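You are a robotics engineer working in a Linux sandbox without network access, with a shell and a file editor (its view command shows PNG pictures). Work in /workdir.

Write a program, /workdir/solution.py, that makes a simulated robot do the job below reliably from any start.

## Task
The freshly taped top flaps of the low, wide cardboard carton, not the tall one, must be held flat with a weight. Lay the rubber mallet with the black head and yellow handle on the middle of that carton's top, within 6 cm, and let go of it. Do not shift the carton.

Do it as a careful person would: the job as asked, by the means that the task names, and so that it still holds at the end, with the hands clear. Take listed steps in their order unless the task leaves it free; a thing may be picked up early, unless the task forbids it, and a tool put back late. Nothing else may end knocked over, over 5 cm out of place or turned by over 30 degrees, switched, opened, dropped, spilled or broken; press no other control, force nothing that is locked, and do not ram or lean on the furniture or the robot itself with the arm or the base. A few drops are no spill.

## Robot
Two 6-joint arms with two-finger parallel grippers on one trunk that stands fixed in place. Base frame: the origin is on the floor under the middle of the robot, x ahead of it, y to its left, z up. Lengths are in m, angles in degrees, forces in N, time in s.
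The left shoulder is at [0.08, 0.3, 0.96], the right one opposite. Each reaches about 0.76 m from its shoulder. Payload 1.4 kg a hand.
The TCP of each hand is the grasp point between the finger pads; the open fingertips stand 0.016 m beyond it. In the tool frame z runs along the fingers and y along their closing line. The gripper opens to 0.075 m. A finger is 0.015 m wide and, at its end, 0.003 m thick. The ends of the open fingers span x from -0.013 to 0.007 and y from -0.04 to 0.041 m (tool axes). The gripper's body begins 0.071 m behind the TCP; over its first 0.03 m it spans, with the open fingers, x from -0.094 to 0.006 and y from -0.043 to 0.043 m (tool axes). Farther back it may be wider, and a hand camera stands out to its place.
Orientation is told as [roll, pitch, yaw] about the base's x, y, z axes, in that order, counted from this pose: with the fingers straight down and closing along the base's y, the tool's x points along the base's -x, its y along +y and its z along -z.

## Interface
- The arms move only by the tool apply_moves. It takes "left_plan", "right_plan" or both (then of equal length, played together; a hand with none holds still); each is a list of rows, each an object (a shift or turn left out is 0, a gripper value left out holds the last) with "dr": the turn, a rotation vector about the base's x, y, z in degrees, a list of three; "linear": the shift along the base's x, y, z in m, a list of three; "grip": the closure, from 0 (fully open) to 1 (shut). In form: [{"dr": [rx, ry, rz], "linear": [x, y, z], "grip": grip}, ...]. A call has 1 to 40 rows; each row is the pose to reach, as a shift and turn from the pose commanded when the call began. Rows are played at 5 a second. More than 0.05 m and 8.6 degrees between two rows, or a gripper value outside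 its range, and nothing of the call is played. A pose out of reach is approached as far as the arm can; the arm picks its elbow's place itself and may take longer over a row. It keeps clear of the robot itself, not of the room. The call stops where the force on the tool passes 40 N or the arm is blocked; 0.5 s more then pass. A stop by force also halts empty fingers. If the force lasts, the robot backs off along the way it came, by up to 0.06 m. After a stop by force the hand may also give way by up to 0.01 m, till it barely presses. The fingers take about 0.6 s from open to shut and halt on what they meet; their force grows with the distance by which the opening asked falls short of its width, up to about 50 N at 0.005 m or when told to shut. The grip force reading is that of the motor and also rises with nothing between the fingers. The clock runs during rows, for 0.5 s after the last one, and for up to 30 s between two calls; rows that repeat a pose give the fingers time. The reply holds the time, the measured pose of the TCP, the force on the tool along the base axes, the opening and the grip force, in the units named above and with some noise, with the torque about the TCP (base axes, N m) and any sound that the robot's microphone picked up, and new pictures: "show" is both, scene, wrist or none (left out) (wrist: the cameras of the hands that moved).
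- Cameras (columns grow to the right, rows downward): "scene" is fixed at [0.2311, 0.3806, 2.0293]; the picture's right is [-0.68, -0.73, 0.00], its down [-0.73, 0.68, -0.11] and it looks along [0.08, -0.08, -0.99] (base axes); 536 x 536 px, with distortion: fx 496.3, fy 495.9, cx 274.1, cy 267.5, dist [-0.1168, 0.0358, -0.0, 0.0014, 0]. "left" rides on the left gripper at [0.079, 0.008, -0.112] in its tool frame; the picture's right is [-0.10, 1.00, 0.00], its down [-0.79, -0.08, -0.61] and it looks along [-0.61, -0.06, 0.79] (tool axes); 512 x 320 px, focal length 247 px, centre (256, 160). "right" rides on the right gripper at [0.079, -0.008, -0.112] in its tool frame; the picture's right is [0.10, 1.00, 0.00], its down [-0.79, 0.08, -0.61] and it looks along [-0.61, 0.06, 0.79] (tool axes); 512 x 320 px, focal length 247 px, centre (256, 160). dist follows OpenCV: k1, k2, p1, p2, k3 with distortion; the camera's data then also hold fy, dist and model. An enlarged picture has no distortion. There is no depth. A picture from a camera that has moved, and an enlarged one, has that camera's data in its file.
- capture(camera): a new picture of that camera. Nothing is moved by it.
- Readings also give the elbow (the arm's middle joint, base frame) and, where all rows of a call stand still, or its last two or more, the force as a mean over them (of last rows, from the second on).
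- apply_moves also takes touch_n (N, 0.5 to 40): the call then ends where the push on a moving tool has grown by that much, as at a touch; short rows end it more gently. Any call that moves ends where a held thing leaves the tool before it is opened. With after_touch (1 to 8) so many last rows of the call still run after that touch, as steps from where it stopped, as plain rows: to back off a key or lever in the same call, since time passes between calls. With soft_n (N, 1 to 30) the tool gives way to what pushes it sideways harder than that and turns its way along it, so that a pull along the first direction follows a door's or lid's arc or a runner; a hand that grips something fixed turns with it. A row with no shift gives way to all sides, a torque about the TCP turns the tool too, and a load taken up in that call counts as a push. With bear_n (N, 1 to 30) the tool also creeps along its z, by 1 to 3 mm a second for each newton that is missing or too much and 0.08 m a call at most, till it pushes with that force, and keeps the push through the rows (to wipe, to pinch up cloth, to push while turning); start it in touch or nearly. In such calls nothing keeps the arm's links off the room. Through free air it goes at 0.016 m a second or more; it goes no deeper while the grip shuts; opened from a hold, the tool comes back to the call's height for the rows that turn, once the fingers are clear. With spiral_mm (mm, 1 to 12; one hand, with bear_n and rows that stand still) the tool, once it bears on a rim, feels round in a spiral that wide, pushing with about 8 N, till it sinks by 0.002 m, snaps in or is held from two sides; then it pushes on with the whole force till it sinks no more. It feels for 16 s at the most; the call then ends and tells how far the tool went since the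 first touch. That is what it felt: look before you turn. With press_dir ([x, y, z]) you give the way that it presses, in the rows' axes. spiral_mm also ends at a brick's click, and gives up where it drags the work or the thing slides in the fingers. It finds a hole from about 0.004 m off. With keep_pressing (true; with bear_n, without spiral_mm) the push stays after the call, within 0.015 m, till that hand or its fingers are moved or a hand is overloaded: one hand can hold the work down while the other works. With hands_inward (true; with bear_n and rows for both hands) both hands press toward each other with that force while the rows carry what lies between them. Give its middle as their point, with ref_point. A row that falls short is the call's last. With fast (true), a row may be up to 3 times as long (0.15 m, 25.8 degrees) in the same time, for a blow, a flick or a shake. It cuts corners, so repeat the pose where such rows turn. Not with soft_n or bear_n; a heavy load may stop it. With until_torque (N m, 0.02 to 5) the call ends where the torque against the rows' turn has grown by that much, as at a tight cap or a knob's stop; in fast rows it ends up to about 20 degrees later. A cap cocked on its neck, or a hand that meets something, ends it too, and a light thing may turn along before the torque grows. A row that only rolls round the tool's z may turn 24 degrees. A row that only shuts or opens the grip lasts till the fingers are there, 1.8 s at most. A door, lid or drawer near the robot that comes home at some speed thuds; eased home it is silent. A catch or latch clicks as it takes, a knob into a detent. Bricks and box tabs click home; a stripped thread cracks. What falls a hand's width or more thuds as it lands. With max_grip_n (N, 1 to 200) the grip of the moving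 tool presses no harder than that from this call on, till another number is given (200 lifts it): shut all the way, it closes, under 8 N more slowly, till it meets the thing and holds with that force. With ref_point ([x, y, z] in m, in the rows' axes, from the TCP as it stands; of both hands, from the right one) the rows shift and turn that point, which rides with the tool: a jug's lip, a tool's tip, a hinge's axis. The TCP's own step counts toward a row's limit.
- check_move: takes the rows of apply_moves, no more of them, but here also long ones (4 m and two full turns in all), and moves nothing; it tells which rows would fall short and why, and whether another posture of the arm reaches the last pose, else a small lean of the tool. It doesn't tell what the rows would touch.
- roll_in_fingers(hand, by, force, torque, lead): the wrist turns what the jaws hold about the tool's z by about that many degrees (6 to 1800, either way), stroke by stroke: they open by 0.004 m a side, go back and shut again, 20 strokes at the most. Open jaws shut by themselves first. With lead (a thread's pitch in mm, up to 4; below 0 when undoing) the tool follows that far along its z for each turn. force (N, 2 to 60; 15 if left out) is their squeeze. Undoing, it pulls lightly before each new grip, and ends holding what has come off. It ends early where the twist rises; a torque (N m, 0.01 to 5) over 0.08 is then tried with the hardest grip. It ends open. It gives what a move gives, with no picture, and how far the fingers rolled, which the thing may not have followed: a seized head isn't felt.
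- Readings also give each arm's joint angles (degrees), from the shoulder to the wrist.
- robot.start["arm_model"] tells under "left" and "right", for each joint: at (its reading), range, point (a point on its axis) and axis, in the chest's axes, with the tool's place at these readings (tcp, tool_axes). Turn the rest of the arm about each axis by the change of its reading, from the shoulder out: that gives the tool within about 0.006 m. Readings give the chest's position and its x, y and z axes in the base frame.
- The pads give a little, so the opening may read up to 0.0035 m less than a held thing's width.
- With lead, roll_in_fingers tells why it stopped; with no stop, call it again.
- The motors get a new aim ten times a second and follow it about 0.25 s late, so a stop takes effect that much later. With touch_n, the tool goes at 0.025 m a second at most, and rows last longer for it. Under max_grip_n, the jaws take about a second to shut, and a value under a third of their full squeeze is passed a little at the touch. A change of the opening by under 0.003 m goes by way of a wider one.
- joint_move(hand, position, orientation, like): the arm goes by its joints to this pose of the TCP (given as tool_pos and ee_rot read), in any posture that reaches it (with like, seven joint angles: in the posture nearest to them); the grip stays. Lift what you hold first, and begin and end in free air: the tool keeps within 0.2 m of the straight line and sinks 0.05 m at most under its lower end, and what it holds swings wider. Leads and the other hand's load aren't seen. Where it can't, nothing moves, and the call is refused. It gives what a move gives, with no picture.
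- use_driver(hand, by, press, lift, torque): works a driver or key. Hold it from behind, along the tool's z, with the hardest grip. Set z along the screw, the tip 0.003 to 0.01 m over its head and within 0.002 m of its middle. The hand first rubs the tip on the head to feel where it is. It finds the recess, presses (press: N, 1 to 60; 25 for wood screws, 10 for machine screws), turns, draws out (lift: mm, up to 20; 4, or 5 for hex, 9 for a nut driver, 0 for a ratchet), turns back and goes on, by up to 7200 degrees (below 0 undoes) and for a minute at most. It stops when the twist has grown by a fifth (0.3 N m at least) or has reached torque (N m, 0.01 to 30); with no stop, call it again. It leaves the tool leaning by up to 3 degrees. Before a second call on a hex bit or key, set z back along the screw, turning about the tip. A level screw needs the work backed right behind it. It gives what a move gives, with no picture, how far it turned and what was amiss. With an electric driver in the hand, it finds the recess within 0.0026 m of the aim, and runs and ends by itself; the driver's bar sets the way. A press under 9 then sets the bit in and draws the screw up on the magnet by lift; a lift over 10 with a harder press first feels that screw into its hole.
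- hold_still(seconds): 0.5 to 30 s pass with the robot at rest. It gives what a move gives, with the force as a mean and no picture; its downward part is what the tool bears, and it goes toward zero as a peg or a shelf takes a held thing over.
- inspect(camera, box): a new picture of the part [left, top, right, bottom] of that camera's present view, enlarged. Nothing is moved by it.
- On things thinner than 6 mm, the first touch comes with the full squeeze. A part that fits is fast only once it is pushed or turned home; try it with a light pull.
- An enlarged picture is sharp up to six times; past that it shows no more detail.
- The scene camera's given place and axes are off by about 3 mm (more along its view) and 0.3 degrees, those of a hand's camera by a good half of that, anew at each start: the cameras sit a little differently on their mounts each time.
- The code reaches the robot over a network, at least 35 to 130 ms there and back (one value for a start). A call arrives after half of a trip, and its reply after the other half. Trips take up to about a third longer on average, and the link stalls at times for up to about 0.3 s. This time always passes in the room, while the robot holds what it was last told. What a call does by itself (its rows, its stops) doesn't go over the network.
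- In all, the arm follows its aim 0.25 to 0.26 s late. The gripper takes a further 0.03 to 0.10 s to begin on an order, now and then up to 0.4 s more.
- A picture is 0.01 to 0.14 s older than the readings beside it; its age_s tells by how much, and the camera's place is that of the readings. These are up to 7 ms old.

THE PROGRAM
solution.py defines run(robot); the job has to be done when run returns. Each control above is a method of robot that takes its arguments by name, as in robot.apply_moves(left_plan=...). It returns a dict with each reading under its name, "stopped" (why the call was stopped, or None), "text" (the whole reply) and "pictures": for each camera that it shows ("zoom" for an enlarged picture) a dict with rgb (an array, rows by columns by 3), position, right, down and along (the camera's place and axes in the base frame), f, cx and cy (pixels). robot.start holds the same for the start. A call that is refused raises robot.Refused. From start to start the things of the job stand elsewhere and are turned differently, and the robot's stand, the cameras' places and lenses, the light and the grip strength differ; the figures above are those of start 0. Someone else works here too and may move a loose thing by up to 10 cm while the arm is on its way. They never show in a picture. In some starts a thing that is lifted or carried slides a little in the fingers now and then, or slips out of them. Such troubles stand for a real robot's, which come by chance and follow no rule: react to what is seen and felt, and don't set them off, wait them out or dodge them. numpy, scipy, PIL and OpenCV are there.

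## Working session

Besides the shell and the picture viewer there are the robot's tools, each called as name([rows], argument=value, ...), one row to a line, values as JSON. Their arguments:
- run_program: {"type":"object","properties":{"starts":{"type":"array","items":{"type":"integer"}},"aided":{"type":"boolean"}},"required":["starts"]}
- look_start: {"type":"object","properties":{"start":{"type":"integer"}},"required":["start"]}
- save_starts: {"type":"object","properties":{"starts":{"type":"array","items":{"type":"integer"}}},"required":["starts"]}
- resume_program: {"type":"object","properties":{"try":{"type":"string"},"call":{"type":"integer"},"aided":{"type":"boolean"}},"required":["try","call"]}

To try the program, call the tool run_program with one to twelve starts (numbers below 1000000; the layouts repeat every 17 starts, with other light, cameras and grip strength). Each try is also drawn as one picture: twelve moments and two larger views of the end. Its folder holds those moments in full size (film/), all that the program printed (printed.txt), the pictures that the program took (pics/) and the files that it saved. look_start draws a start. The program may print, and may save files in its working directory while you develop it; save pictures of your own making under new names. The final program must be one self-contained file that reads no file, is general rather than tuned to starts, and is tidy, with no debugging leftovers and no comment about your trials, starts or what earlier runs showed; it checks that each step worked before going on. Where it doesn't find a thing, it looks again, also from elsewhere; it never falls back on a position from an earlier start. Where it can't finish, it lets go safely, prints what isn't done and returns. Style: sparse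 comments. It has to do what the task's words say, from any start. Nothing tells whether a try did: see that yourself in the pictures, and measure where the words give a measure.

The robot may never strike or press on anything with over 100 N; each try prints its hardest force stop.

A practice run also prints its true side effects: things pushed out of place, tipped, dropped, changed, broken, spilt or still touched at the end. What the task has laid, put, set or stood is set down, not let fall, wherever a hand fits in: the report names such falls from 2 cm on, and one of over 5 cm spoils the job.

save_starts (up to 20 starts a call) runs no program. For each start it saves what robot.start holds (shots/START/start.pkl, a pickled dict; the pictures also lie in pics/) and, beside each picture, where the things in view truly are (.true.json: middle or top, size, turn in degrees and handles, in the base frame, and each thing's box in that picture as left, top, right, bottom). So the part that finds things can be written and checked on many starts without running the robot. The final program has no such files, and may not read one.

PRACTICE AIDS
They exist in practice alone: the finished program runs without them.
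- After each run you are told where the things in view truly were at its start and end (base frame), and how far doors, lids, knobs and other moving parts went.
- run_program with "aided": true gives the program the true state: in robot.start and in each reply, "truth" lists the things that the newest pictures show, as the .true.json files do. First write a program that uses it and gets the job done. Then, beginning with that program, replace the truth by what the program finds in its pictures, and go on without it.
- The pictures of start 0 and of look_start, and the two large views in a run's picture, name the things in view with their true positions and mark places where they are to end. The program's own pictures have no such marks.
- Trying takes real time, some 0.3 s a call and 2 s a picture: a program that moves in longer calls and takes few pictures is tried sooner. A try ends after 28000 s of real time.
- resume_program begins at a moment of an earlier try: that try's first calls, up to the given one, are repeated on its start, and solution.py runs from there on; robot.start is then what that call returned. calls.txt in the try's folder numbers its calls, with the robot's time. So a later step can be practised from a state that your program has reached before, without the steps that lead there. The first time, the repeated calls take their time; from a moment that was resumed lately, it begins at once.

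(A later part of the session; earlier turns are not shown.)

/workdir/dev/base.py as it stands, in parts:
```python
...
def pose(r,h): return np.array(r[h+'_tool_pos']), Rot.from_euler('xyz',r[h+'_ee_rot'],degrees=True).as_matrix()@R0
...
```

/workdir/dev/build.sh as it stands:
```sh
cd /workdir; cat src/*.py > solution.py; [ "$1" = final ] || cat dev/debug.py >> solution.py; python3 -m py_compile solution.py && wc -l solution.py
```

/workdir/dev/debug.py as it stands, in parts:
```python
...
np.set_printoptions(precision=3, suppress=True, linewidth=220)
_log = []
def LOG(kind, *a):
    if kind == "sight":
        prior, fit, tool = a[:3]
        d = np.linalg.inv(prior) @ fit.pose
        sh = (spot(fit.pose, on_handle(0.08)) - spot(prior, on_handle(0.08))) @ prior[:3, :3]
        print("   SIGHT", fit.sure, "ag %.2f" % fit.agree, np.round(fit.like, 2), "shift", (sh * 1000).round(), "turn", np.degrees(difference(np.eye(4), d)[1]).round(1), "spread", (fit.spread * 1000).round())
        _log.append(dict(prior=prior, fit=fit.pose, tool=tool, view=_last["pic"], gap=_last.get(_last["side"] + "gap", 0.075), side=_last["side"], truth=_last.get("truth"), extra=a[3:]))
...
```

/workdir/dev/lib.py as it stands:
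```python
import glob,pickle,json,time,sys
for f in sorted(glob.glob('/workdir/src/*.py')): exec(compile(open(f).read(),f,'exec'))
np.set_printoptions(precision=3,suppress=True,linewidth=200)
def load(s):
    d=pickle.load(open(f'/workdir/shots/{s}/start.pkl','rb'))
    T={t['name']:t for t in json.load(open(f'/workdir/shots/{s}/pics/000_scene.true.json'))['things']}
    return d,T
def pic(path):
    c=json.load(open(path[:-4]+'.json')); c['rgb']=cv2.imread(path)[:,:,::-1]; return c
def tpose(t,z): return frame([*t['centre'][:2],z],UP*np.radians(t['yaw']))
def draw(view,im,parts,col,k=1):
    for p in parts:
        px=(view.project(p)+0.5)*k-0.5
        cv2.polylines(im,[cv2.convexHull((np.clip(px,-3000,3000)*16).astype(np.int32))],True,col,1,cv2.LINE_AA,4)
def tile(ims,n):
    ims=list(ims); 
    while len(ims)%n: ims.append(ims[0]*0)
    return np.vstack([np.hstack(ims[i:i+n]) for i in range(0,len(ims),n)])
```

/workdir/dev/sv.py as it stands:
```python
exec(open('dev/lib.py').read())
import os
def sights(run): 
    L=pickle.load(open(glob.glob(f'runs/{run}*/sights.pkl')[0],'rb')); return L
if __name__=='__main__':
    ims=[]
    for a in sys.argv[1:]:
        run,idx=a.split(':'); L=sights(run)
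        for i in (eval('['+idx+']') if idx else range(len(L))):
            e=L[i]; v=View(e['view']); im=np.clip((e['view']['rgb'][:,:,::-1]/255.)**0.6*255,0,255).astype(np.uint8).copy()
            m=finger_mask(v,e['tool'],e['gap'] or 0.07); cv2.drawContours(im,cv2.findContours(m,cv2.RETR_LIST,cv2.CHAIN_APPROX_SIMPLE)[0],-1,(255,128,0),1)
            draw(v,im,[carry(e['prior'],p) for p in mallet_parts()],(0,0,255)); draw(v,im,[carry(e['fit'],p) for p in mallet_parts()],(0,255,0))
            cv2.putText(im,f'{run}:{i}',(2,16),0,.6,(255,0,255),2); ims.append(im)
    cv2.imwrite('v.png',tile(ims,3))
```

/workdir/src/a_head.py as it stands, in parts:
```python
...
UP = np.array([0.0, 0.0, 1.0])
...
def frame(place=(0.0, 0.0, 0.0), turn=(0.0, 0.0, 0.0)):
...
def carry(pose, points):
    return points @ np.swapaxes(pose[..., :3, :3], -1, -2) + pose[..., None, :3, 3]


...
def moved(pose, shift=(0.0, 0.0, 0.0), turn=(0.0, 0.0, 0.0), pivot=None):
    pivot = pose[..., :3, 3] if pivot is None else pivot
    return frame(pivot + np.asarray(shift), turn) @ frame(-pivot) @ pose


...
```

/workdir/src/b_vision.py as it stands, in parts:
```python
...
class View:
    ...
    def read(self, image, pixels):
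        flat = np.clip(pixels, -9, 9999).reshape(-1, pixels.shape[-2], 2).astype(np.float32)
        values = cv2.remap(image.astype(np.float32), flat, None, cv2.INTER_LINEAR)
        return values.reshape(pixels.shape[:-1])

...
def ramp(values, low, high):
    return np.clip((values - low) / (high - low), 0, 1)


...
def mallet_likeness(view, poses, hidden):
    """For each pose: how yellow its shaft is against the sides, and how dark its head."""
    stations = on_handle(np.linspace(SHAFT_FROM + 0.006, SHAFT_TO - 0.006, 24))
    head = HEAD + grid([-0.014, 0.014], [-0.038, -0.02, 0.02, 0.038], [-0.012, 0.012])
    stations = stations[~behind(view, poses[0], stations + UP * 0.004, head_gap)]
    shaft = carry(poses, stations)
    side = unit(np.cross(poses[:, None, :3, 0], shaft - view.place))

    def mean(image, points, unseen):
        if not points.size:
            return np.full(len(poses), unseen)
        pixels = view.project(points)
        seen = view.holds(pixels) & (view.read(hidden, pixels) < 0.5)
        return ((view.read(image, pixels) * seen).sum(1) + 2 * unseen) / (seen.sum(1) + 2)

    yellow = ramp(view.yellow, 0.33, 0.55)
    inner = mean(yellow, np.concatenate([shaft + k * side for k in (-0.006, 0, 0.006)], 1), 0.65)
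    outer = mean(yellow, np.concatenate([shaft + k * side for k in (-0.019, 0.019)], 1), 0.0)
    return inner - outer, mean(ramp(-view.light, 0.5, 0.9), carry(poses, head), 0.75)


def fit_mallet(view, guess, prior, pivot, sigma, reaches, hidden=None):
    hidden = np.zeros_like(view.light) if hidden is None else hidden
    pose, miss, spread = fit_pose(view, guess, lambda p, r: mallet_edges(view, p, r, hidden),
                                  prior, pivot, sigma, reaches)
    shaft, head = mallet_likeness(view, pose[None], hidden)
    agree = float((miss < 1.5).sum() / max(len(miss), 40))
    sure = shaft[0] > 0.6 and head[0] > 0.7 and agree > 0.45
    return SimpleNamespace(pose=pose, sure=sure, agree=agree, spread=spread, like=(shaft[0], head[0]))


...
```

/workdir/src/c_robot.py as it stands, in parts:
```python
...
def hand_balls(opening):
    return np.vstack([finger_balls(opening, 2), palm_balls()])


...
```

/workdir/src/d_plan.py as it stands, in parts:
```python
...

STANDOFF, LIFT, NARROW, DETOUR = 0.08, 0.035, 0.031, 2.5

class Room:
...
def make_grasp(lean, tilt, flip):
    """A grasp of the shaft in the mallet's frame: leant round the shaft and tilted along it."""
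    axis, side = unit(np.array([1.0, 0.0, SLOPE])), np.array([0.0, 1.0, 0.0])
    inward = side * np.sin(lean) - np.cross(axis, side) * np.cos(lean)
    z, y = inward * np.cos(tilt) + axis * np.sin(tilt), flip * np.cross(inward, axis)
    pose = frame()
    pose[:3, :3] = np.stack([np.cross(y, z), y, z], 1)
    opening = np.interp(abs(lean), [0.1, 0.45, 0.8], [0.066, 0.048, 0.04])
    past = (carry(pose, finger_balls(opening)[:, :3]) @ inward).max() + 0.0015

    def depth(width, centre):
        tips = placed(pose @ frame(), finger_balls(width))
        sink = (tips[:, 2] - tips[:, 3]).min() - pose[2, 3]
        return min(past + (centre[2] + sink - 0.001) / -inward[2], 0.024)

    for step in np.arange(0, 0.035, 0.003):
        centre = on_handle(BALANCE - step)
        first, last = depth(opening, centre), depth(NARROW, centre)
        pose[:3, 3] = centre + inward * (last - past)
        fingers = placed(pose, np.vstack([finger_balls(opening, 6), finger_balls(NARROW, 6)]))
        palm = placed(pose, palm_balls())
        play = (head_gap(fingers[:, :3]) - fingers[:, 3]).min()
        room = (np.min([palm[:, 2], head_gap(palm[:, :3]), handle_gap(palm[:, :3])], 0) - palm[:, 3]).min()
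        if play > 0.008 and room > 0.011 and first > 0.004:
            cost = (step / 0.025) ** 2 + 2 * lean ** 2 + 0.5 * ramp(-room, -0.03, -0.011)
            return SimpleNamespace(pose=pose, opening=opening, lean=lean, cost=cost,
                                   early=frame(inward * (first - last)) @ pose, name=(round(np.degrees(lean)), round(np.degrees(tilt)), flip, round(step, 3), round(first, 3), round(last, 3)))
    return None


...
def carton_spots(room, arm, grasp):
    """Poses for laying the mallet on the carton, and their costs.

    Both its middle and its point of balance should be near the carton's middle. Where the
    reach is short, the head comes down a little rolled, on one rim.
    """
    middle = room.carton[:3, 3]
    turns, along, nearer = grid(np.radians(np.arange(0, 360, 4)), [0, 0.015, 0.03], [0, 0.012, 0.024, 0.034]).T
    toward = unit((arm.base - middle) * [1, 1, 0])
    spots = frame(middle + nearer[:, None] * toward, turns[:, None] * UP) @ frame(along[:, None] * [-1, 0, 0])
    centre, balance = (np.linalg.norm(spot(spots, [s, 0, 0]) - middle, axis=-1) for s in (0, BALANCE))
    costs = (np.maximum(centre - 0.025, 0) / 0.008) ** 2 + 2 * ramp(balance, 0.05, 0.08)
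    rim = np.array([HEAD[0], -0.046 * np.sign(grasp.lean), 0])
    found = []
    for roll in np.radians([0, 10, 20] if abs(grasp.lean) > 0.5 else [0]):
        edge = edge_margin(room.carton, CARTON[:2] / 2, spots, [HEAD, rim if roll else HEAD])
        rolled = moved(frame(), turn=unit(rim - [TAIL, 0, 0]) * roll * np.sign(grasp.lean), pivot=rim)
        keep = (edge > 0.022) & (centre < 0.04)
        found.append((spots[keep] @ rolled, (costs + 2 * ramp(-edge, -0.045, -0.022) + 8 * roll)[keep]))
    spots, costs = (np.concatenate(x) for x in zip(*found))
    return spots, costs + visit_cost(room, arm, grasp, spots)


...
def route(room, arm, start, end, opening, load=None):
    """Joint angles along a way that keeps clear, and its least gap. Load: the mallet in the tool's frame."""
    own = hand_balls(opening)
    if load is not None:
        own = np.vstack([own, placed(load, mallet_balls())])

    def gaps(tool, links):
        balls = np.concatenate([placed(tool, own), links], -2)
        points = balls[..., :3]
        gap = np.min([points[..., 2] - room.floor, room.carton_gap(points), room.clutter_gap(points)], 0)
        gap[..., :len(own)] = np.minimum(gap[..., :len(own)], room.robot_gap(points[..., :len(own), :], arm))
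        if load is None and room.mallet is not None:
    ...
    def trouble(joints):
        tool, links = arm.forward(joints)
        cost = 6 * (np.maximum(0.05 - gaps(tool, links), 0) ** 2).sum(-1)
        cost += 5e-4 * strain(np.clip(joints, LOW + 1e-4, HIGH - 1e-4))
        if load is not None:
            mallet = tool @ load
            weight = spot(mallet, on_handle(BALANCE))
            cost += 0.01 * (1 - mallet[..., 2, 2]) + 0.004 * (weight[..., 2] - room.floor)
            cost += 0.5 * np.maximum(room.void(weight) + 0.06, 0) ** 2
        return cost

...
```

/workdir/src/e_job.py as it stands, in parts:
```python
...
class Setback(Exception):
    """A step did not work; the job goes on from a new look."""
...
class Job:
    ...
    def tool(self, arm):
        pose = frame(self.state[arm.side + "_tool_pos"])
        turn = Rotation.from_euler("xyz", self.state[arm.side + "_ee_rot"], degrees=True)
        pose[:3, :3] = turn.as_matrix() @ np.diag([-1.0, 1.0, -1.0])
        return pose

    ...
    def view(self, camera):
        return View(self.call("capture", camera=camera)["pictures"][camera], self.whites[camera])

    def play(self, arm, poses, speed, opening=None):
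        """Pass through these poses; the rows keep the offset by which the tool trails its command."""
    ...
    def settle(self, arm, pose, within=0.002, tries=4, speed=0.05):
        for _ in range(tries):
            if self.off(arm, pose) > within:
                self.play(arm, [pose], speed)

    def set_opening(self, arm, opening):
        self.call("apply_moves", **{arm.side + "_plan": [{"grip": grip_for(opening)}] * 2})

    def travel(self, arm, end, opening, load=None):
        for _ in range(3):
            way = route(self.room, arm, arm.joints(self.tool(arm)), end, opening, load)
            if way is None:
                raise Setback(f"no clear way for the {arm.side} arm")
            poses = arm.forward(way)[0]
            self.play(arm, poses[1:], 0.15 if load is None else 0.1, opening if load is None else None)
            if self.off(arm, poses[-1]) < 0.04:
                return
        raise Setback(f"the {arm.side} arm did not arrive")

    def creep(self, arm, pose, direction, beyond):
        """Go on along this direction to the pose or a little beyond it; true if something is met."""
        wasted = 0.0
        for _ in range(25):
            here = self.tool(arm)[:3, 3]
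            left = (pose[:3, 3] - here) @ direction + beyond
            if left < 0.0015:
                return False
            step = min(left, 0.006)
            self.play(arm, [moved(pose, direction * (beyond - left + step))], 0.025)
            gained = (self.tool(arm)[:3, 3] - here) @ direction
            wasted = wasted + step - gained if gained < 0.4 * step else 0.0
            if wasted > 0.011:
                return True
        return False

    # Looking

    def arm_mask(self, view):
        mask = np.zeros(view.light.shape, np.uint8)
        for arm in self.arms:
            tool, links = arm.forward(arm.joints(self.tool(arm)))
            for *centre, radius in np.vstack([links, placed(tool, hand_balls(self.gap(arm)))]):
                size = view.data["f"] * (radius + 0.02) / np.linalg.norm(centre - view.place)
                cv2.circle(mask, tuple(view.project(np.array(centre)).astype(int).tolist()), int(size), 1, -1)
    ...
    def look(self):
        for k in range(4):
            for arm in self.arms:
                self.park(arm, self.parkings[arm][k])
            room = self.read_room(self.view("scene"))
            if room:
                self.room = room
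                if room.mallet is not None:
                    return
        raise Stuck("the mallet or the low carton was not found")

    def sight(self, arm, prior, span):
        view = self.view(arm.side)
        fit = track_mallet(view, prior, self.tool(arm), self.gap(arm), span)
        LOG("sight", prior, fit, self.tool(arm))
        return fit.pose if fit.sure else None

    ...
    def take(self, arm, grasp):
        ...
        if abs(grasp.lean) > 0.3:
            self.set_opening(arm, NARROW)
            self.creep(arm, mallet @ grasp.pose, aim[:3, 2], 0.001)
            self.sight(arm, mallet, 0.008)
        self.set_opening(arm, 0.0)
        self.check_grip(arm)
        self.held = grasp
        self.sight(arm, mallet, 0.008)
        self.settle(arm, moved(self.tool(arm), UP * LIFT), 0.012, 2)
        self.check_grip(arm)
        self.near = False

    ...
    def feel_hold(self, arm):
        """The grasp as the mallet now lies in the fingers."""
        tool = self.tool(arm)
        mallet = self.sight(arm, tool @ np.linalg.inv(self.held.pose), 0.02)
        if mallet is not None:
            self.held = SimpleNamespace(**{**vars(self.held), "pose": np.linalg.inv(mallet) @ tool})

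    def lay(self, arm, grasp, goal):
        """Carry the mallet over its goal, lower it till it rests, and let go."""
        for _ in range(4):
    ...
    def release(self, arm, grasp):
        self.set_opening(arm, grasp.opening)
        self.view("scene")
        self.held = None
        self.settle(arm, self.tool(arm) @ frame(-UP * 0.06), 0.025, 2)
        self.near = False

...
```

```bash
cd /workdir && sed -n '8,78p' runs/009_start3/printed.txt | grep -v capture | cut -c1-150; python3 dev/sv.py 009_start7:0,1,2 009_start3:1,3,4,5,7,8
```

```text
  4 t19 l n23 [ 114 -421 -153] [ 61   3 -49] -> [448 -71 881] [ 54  -6 -68] F [-4  9  0] gap 0.0399 
   SIGHT True ag 0.71 [0.95 0.95] shift [-13.  -3.   5.] turn [-0.5 -3.  -3.3] spread [ 1.  1.  2. 11. 18.  7.]
  7 t22 l n6 [ 29  -7 -33] [ 4  1 -4] -> [476 -81 850] [ 55  -2 -72] F [-7 13  1] gap 0.0399 
  8 t23 l n1 [ 1  3 -2] [-1  1  0] -> [477 -78 845] [ 54  -2 -71] F [ 3 -6  0] gap 0.0399 
  9 t24 l n1 [0 0 3] [0 0 0] -> [476 -76 843] [ 54  -2 -71] F [  6 -13  -1] gap 0.0399 
   SIGHT True ag 0.66 [0.95 0.91] shift [-1. -3.  2.] turn [ 0.7 -0.3  0.1] spread [ 1.  0.  1.  8. 12.  6.]
 11 t25 l n4 [26  6 -9] [-1  1  0] -> [501 -71 842] [ 53  -3 -71] F [-4  5  1] gap 0.0399 
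 12 t26 l n2 [ 1  0 -8] [1 0 0] -> [502 -72 836] [ 53  -2 -71] F [-5  5  1] gap 0.0399 
   SIGHT True ag 0.64 [0.96 0.86] shift [ 0. -1. -0.] turn [-0.5  0.2  0.2] spread [ 0.  1.  1.  9. 14.  6.]
 14 t28 l n2 [ 3  3 -5] [0 0 0] -> [506 -70 832] [ 54  -3 -71] F [ 2 -7  0] gap 0.0399 
 15 t29 l n2 [ 4  2 -4] [1 0 0] -> [510 -68 824] [ 54  -2 -71] F [-2  3  2] gap 0.0399 
 16 t30 l n2 [ 6  2 -2] [0 0 0] -> [517 -67 824] [ 54  -2 -71] F [ 1 -2  1] gap 0.0399 
 17 t31 l n2 [ 2  2 -4] [0 0 0] -> [518 -66 821] [ 54  -2 -71] F [ 2 -7  1] gap 0.04 
 18 t32 l n1 [ 1  2 -1] [-1  0  0] -> [518 -66 822] [ 54  -2 -71] F [  4 -10   0] gap 0.04 
 19 t32 l n1 [ 1  1 -2] [0 1 0] -> [518 -66 821] [ 54  -2 -71] F [ 1 -6  2] gap 0.04 
 20 t33 l n1 [ 1  1 -1] [0 0 0] -> [520 -65 821] [ 54  -2 -71] F [ 0 -3  2] gap 0.04 
   SIGHT True ag 0.51 [0.94 0.83] shift [ 0. -1.  0.] turn [-0.2 -0.1  0.4] spread [ 0.  0.  0.  8. 12.  6.]
 22 t34 l n2 [0 0 0] [0 0 0] -> [524 -61 820] [ 53  -2 -71] F [0 0 2] gap 0.031 
 23 t36 l n2 [ 1  1 -3] [ 1 -1  0] -> [523 -61 817] [ 54  -2 -71] F [-5  9  3] gap 0.0309 
   SIGHT True ag 0.52 [0.87 0.91] shift [ 0.  0. -0.] turn [-0.  -0.2  0.3] spread [ 0.  0.  0.  7. 10.  5.]
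 25 t37 l n2 [0 0 0] [0 0 0] -> [523 -61 817] [ 54  -2 -71] F [-4  4  2] gap 0.0206 
   SIGHT True ag 0.58 [0.67 0.84] shift [-0.  1. -1.] turn [ 0.2 -1.4 -0.1] spread [ 0.  0.  1.  8. 13.  5.]
 27 t39 l n5 [ 0  0 35] [0 0 0] -> [522 -60 819] [ 52  -3 -70] F [ 3 -4 -5] gap 0.0206 
       T rub [0.557, -0.123, 0.819] yaw 124.0 tilt 2 z [0.788, 0.85]
 28 t41 l n5 [ 2 -1 33] [ 1 -2  0] -> [518 -56 843] [ 51   0 -71] F [ 2 -2 -6] gap 0.0203 
       T rub [0.554, -0.12, 0.84] yaw 124.0 tilt 4 z [0.801, 0.878]
       T rub [0.554, -0.12, 0.839] yaw 124.0 tilt 4 z [0.801, 0.878]
   SIGHT True ag 0.61 [0.82 0.9 ] shift [-0.  0.  1.] turn [-0.2  1.2  0.1] spread [ 0.  1.  1. 15. 12. 10.]
 30 t49 l n35 [264 178 149] [  3 -22 -38] -> [780 119 967] [  67    0 -109] F [ 3 -2 -3] gap 0.0203 
       T rub [0.767, 0.043, 0.968] yaw 87.0 tilt 12 z [0.928, 1.008]
   SIGHT True ag 0.54 [0.84 0.72] shift [ 0. -1. -1.] turn [-0.7 -0.9  0.7] spread [ 0.  1.  1.  9. 18.  9.]
 33 t51 l n4 [ 1  4 25] [ 1 -5 -1] -> [785 123 969] [  70    2 -110] F [12 -4 -4] gap 0.0203 
       T rub [0.771, 0.047, 0.967] yaw 86.0 tilt 15 z [0.923, 1.01]
 34 t52 l n3 [-4  0 23] [ 0 -2  0] -> [784 123 986] [  71    2 -110] F [14 -5 -4] gap 0.0203 
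       T rub [0.77, 0.048, 0.984] yaw 86.0 tilt 16 z [0.941, 1.027]
 35 t53 l n1 [-3  0  6] [ 0 -1  0] -> [782 124 991] [  72    2 -109] F [12 -3 -5] gap 0.0203 
       T rub [0.77, 0.051, 0.989] yaw 87.0 tilt 17 z [0.945, 1.033]
 37 t54 l n2 [-1 -1 -6] [0 0 0] -> [781 124 990] [  72    2 -109] F [18 -5 -4] gap 0.0203 
       T rub [0.769, 0.051, 0.987] yaw 87.0 tilt 17 z [0.943, 1.031]
 38 t55 l n2 [ 0 -1 -6] [0 0 0] -> [779 124 980] [  72    2 -109] F [ 9 -3 -6] gap 0.0203 
       T rub [0.767, 0.051, 0.977] yaw 87.0 tilt 17 z [0.933, 1.022]
 39 t56 l n2 [ 2 -1 -6] [0 0 0] -> [780 123 980] [  72    2 -109] F [ 6 -2 -5] gap 0.0203 
       T rub [0.767, 0.05, 0.978] yaw 86.0 tilt 17 z [0.934, 1.022]
 40 t57 l n2 [ 1  0 -6] [0 0 0] -> [781 123 980] [  72    2 -109] F [-10   4  -4] gap 0.0203 
       T rub [0.768, 0.05, 0.98] yaw 86.0 tilt 18 z [0.936, 1.024]
 42 t58 l n2 [0 0 0] [0 0 0] -> [782 123 986] [  74    2 -109] F [ 4 -2 -4] gap 0.0407 
       T rub [0.782, 0.057, 0.996] yaw 93.0 tilt 17 z [0.918, 1.073]
       T rub [0.783, 0.058, 0.997] yaw 94.0 tilt 18 z [0.918, 1.076]
 44 t61 l n8 [-55  18  17] [0 0 0] -> [ 729  138 1001] [  74    3 -110] F [ 3 -1 -6] gap 0.0399 
       T rub [0.707, 0.091, 1.035] yaw 73.0 tilt 37 z [0.915, 1.155]
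 45 t67 l n25 [-395  210   30] [-80  34  75] -> [ 339  348 1101] [ 11 -39   8] F [ 5 -1  4] gap 0.0396 
       T rub [0.204, 0.033, 0.112] yaw -152.0 tilt 61 z [-0.031, 0.254]
 46 t69 l n3 [ -6   0 -71] [-8 -2 -4] -> [ 328  351 1030] [  0 -39  11] F [ 4 -2  3] gap 0.0396 
 48 t74 l n6 [   0 -123    1] [  0  -1 -26] -> [ 328  228 1030] [  0 -40 -15] F [2 1 3] gap 0.0396 
 49 t76 r n6 [ -46 -111    1] [  0   0 -25] -> [ 289 -458 1032] [  0 -40 -35] F [1 0 2] gap 0.0748 
 51 t82 l n11 [-40 231   0] [ 0  0 50] -> [ 287  457 1029] [  0 -40  34] F [ 0 -1  0] gap 0.0396 Traceback (most recent call last):
  File "/workdir/dev/sv.py", line 10, in <module>
    e=L[i]; v=View(e['view']); im=np.clip((e['view']['rgb'][:,:,::-1]/255.)**0.6*255,0,255).astype(np.uint8).copy()
      ~^^^
IndexError: list index out of range
```

View /workdir/v.png

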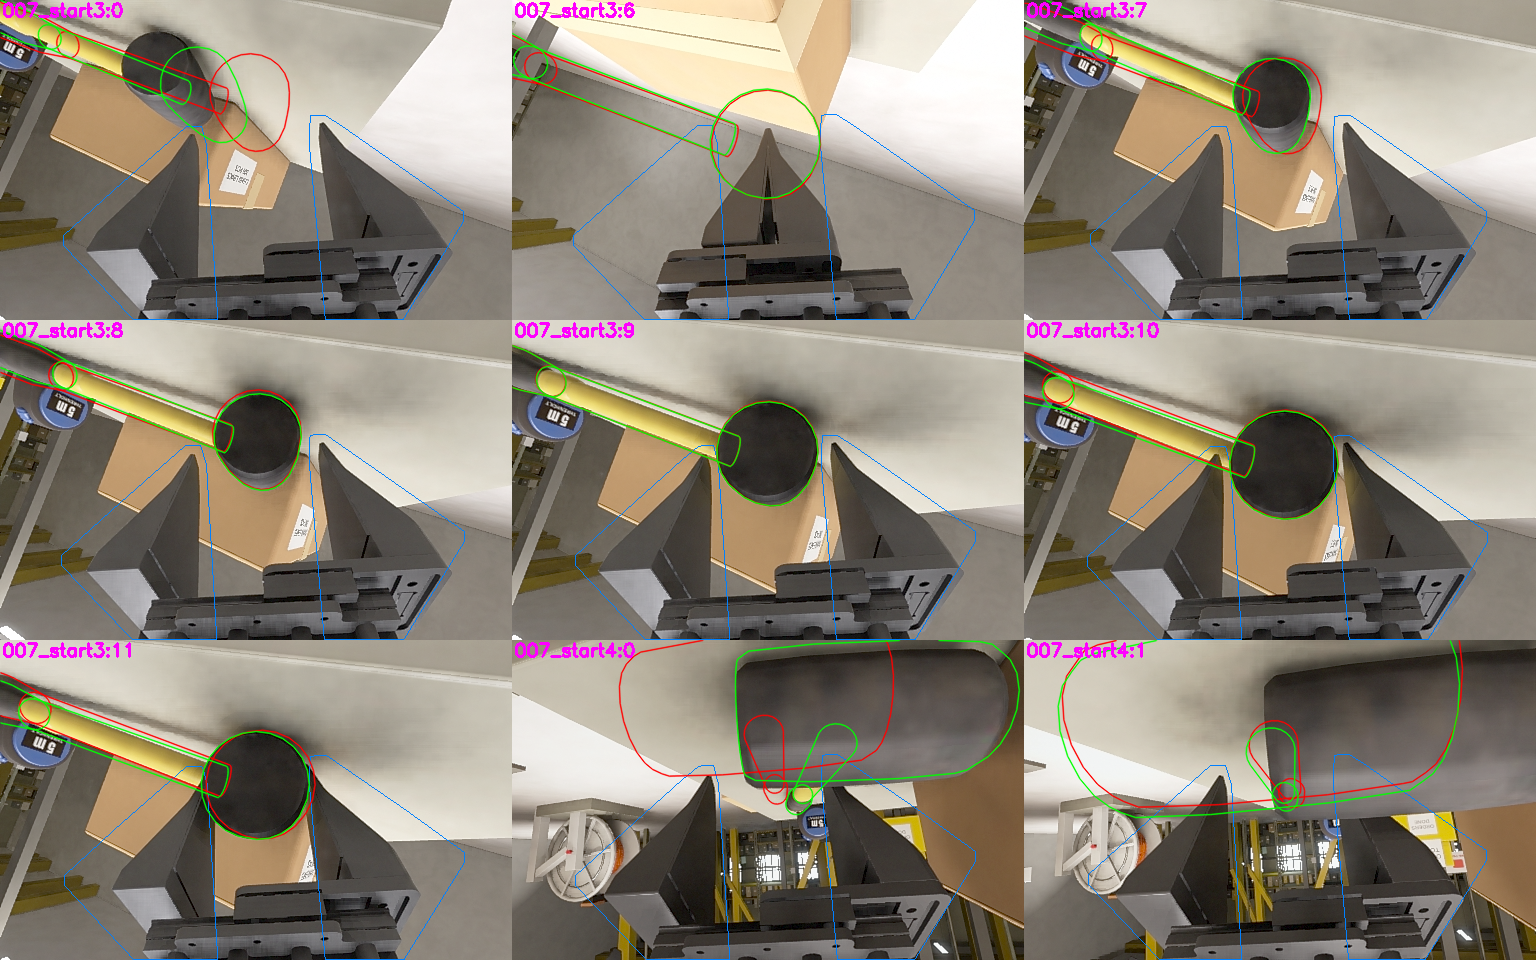

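```bash
cd /workdir && rm v.png; python3 dev/sv.py 009_start7:0,1 009_start3:1,4,7 009_start4:4 && echo ok
```

```text
ok
```

View /workdir/v.png

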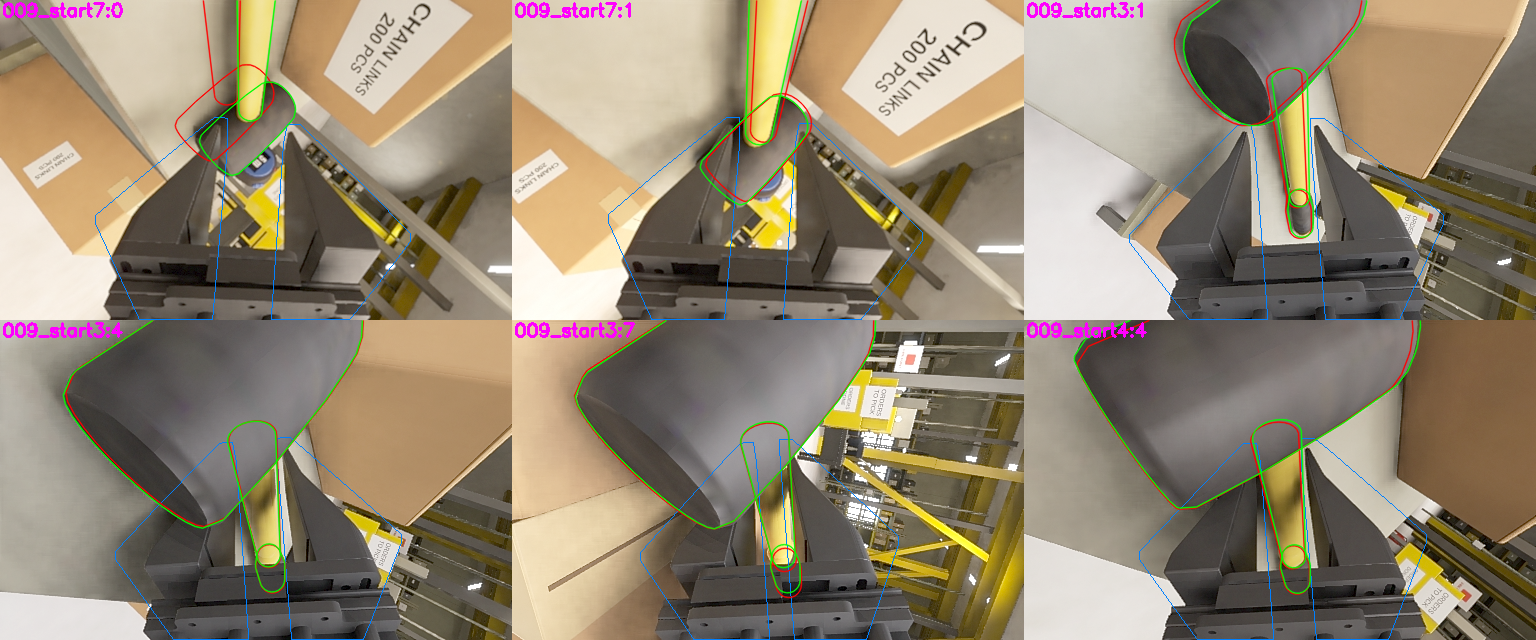

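```bash
cd /workdir && python3 - <<'E'
def sub(p,*pairs):
    s=open(p).read()
    for a,b in pairs:
        assert a in s,(p,a)
        s=s.replace(a,b)
    open(p,'w').write(s)
sub('src/b_vision.py',("mean(ramp(-view.light, 0.5, 0.9), carry(poses, head), 0.75)","mean(ramp(-view.light, 0.35, 0.8), carry(poses, head), 0.6)"),
 ("sure = shaft[0] > 0.6 and head[0] > 0.7 and agree > 0.45","sure = shaft[0] > 0.5 and head[0] > 0.55 and agree > 0.42"))
sub('src/d_plan.py',("0.08, 0.035, 0.031","0.08, 0.055, 0.031"),
 ("    for roll in np.radians([0, 10, 20] if abs(grasp.lean) > 0.5 else [0]):\n","    for roll in [r for r in np.radians([0, 10, 20]) if r == 0 or 0.7 < abs(grasp.lean) + r < 1.13]:\n"),
 ("cost = 6 * (np.maximum(0.05 - gaps(tool, links), 0) ** 2).sum(-1)","cost = 6 * (np.maximum(margin - gaps(tool, links), 0) ** 2).sum(-1)"),
 ("    own = hand_balls(opening)\n","    own, margin = hand_balls(opening), 0.055 if load is None else 0.065\n"),
 ("lean=lean, cost=cost,","lean=lean, cost=cost, inward=inward,"))
s=open('src/e_job.py').read()
a=s.index("    def creep"); b=s.index("    # Looking")
s=s[:a]+'''    def creep(self, arm, pose, direction, beyond):
        """Go on along this direction to the pose or a little beyond it; true if the hand is borne up."""
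        wasted = 0.0
        for _ in range(30):
            here = self.tool(arm)[:3, 3]
            left = (pose[:3, 3] - here) @ direction + beyond
            if left < 0.0015:
                return False
            step = min(left, 0.009)
            self.play(arm, [moved(pose, direction * (beyond - left + step))], 0.03)
            gained = (self.tool(arm)[:3, 3] - here) @ direction
            wasted = wasted + step - gained if gained < 0.5 * step else 0.0
            upward = self.state[arm.side + "_contact_force"][2]
            if wasted > 0.06 or (wasted > 0.01 and upward > 6) or upward > 16:
                return True
        return False

'''+s[b:]
open('src/e_job.py','w').write(s)
sub('src/e_job.py',
('''            self.play(arm, poses[1:], 0.15 if load is None else 0.1, opening if load is None else None)
''','''            if load is None:
                self.play(arm, poses[1:], 0.15, opening)
            else:
                for leg in np.array_split(poses[1:], 3):
                    self.play(arm, leg, 0.1)
'''),
('''        self.settle(arm, moved(self.tool(arm), UP * LIFT), 0.012, 2)
''','''        self.settle(arm, moved(self.tool(arm), UP * 0.04), 0.012, 3)
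'''),
('''        self.view("scene")
        self.creep(arm, goal @ self.held.pose, -UP, 0.02)
        self.view("scene")
        self.room.mallet = self.tool(arm) @ np.linalg.inv(self.held.pose)
        self.release(arm, grasp)
''','''        if not self.creep(arm, goal @ self.held.pose, -UP, 0.045):
            raise Setback("nothing bore the mallet up")
        self.view("scene")
        if abs(grasp.lean) > 0.3:
            self.set_opening(arm, NARROW)
            self.creep(arm, self.tool(arm), -UP, 0.03)
        self.room.mallet = self.tool(arm) @ np.linalg.inv(self.held.pose)
        self.release(arm, grasp)
'''),
('''        self.settle(arm, self.tool(arm) @ frame(-UP * 0.06), 0.025, 2)
''','''        tool = self.tool(arm)
        outward = -tool[:3, :3] @ (grasp.inward @ grasp.pose[:3, :3])
        for step in (0.02, 0.04):
            self.settle(arm, moved(tool, outward * step), 0.008, 3, 0.04)
        self.sight(arm, self.room.mallet, 0.02)
        self.settle(arm, moved(tool, outward * 0.07), 0.015, 2)
'''))
s=open('dev/debug.py').read()
s=s.replace("_log = []\n","_log = []\n_f = open('log.txt', 'w', buffering=1)\n_print = print\ndef print(*a):\n    _print(*a, file=_f)\n    if str(a[0]).startswith(('Trying', 'Not', 'PLAN', 'Done')): _print(*a)\n")
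open('dev/debug.py','w').write(s)
E
python3 dev/t9.py | grep -E "^(1|3|11|15|16) "; sh dev/build.sh
```

```text
1 left [54.0, 0.0, 1.0, 0.0, 0.011, 0.017] roll 0 cost 4.2 g 1.8 q0 [ -31.   78.  133.  -18.   15. -106.] q1 [-19.  35.  28.  44.  -1. -93.] to [-0.018  0.021] 2.4 0.5 [ 1.02  7.55 -0.05] True
3 right [-12.0, -15.0, 1.0, 0.0, 0.019, 0.022] roll 0 cost 11.0 g 0.1 q0 [ 27.  42.  50.  69. -10.  83.] q1 [36. 31. 28. 84. 14. -9.] to ('table', array([0.495, 0.075]), -132) 3.1 0.8 [ 1.    8.89 -0.04] True
3 left [54.0, -28.0, 1.0, 0.018, 0.01, 0.016] roll 10 cost 7.3 g 2.6 q0 [-37.  69. 118. -13.  22. -90.] q1 [-17.  27.  18.  35.  -1. -81.] to [-0.022  0.021] 2.6 0.4 [ 1.02 10.   -0.06] True
11 left [-54.0, -28.0, 1.0, 0.018, 0.01, 0.016] roll 10 cost 7.1 g 2.6 q0 [-53.  40.  62.  30.  46.  31.] q1 [-19.  28.  20.  34.   8.  78.] to [-0.028 -0.005] 1.8 0.4 [ 1.02 10.   -0.04] True
15 right [-12.0, 28.0, -1.0, 0.009, 0.018, 0.021] roll 0 cost 10.1 g 0.2 q0 [ 30.  30.  29.  71. -27.  30.] q1 [ 17.  38.  43.  73.  32. -90.] to ('table', array([ 0.572, -0.166]), 108) 2.2 0.5 [ 0.89  9.53 -0.15] True
15 left [-54.0, -28.0, 1.0, 0.018, 0.01, 0.016] roll 10 cost 7.3 g 2.6 q0 [-50.  30.  47.  22.  30.  53.] q1 [-15.  29.  21.  33.  -6.  85.] to [-0.031 -0.005] 2.1 0.5 [ 1.02 10.   -0.12] True
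16 left [-54.0, -37.0, 1.0, 0.027, 0.009, 0.015] roll 10 cost 8.1 g 3.4 q0 [-61.  31.  47.  43.  54.  16.] q1 [-23.  26.  16.  34.  -0.  78.] to [-0.025 -0.017] 2.2 0.5 [ 1.02 10.   -0.05] True
1082 solution.py
```

run_program(starts=[3,7,11,15,16,1], aided=true)

```text
start 3: the program ran to its end; ended at 149 s after 112 calls; force stops 0; side effects: none; picture: runs/010_start3/film.png
truly, at the start (base frame, m): rubber mallet middle [0.559, -0.123, 0.819], turned 124.0 degrees; carton middle [0.803, 0.066, 0.859], turned -128.0 degrees; tape measure middle [0.741, -0.246, 0.823], turned -135.0 degrees
truly, at the end (base frame, m): rubber mallet middle [0.793, 0.102, 0.956], turned -133.0 degrees; carton middle [0.803, 0.066, 0.859], turned -128.0 degrees
PLAN ('right', [-12.0, -28.0, 1.0, 0.009, 0.018, 0.021], 10.3, array([0.495, 0.075, 0.785]), -132)
PLAN ('left', [54.0, -28.0, 1.0, 0.018, 0.01, 0.016], 6.4, array([0.775, 0.08 , 0.926]), -136)

start 7: the program ran to its end; ended at 104 s after 69 calls; force stops 0; side effects: none; picture: runs/010_start7/film.png
truly, at the start (base frame, m): rubber mallet middle [0.523, -0.141, 0.819], turned -45.0 degrees; carton middle [0.631, 0.062, 0.859], turned -43.0 degrees; tape measure middle [0.742, -0.318, 0.823], turned -135.0 degrees
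truly, at the end (base frame, m): rubber mallet middle [0.604, 0.077, 0.956], turned -56.0 degrees; carton middle [0.631, 0.062, 0.859], turned -43.0 degrees
PLAN ('right', [54.0, 28.0, -1.0, 0.021, 0.01, 0.016], 2.9, array([0.616, 0.088, 0.927]), -60)
Trying again: the right arm was stopped: stopped in row 4 (right hand): the arm was blocked; the commanded pose is now the measured one
PLAN ('right', [54.0, 28.0, -1.0, 0.021, 0.01, 0.016], 2.9, array([0.616, 0.088, 0.927]), -60)
Trying again: the right arm was stopped: stopped in row 1 (right hand): the arm was blocked; the commanded pose is now the measured one

start 11: the program crashed; ended at 66 s after 44 calls; force stops 0; side effects: none; picture: runs/010_start11/film.png
truly, at the start (base frame, m): rubber mallet middle [0.525, -0.093, 0.819], turned 128.0 degrees; carton middle [0.803, 0.081, 0.859], turned -59.0 degrees; tape measure middle [0.813, -0.318, 0.823], turned -135.0 degrees
truly, at the end (base frame, m): rubber mallet middle [0.741, 0.062, 0.956], turned 83.0 degrees; carton middle [0.803, 0.081, 0.859], turned -59.0 degrees
PLAN ('left', [-54.0, -28.0, 1.0, 0.018, 0.01, 0.016], 7.5, array([0.779, 0.075, 0.924]), 104)
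Trying again: the left arm was stopped: stopped in row 2 (left hand): the arm was blocked; the commanded pose is now the measured one
PLAN None
Traceback (most recent call last):
  File "solution.py", line 1082, in run
    _run(_Spy(robot))
    ~~~~^^^^^^^^^^^^^
  File "solution.py", line 1030, in run
    Job(robot).finish()
    ~~~~~~~~~~~~~~~~~^^
  File "solution.py", line 1017, in finish
    self.take(plan.arm, plan.grasp)
              ^^^^^^^^
AttributeError: 'NoneType' object has no attribute 'arm'

start 15: the program ran to its end; ended at 161 s after 120 calls; force stops 0; side effects: none; picture: runs/010_start15/film.png
truly, at the start (base frame, m): rubber mallet middle [0.489, -0.066, 0.819], turned -7.0 degrees; carton middle [0.804, 0.081, 0.859], turned -40.0 degrees; tape measure middle [0.79, -0.27, 0.823], turned -135.0 degrees
truly, at the end (base frame, m): rubber mallet middle [0.77, 0.077, 0.956], turned 93.0 degrees; carton middle [0.804, 0.081, 0.859], turned -40.0 degrees
PLAN ('right', [-12.0, 28.0, -1.0, 0.009, 0.018, 0.021], 9.9, array([ 0.572, -0.166,  0.787]), 108)
PLAN ('left', [-54.0, -28.0, 1.0, 0.018, 0.01, 0.016], 7.2, array([0.779, 0.083, 0.928]), 96)

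start 16: the program crashed; ended at 137 s after 82 calls; force stops 0; side effects: rubber mallet was let fall 3 cm into its place; picture: runs/010_start16/film.png
truly, at the start (base frame, m): rubber mallet middle [0.487, -0.132, 0.819], turned 140.0 degrees; carton middle [0.783, 0.019, 0.859], turned 127.0 degrees; tape measure middle [0.742, -0.317, 0.823], turned -135.0 degrees
truly, at the end (base frame, m): rubber mallet middle [0.64, -0.135, 0.825], turned 149.0 degrees; carton middle [0.783, 0.019, 0.859], turned 127.0 degrees
PLAN ('left', [-44.0, -28.0, 1.0, 0.015, 0.012, 0.016], 7.4, array([0.76 , 0.014, 0.925]), 93)
Trying again: the left arm was stopped: stopped in row 1 (left hand): the held thing left the tool; the commanded pose is now the measured one
PLAN ('right', [-44.0, -28.0, 1.0, 0.015, 0.012, 0.016], 8.8, array([0.751, 0.005, 0.926]), 141)
Trying again: something has been moved
PLAN ('right', [-44.0, -28.0, 1.0, 0.015, 0.012, 0.016], 8.8, array([0.751, 0.005, 0.926]), 141)
Trying again: the right arm was stopped: stopped in row 8 (right hand): the held thing left the tool; the commanded pose is now the measured one
Traceback (most recent call last):
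  File "solution.py", line 1082, in run
    _run(_Spy(robot))
    ~~~~^^^^^^^^^^^^^
  File "solution.py", line 1030, in run
    Job(robot).finish()
    ~~~~~~~~~~~~~~~~~^^
  File "solution.py", line 1009, in finish
    self.look()
    ~~~~~~~~~^^
  File "solution.py", line 899, in look
    raise Stuck("the mallet or the low carton was not found")
<run_path>.Stuck: the mallet or the low carton was not found

start 1: the program ran to its end; ended at 95 s after 65 calls; force stops 0; side effects: none; picture: runs/010_start1/film.png
truly, at the start (base frame, m): rubber mallet middle [0.435, 0.167, 0.819], turned -99.0 degrees; carton middle [0.731, 0.089, 0.859], turned -94.0 degrees; tape measure middle [0.5, -0.171, 0.823], turned 180.0 degrees
truly, at the end (base frame, m): rubber mallet middle [0.717, 0.106, 0.956], turned -109.0 degrees; carton middle [0.731, 0.089, 0.859], turned -94.0 degrees; tape measure middle [0.5, -0.171, 0.823], turned 180.0 degrees
PLAN ('left', [54.0, 0.0, 1.0, 0.0, 0.011, 0.017], 4.2, array([0.72 , 0.11 , 0.917]), -108)
```

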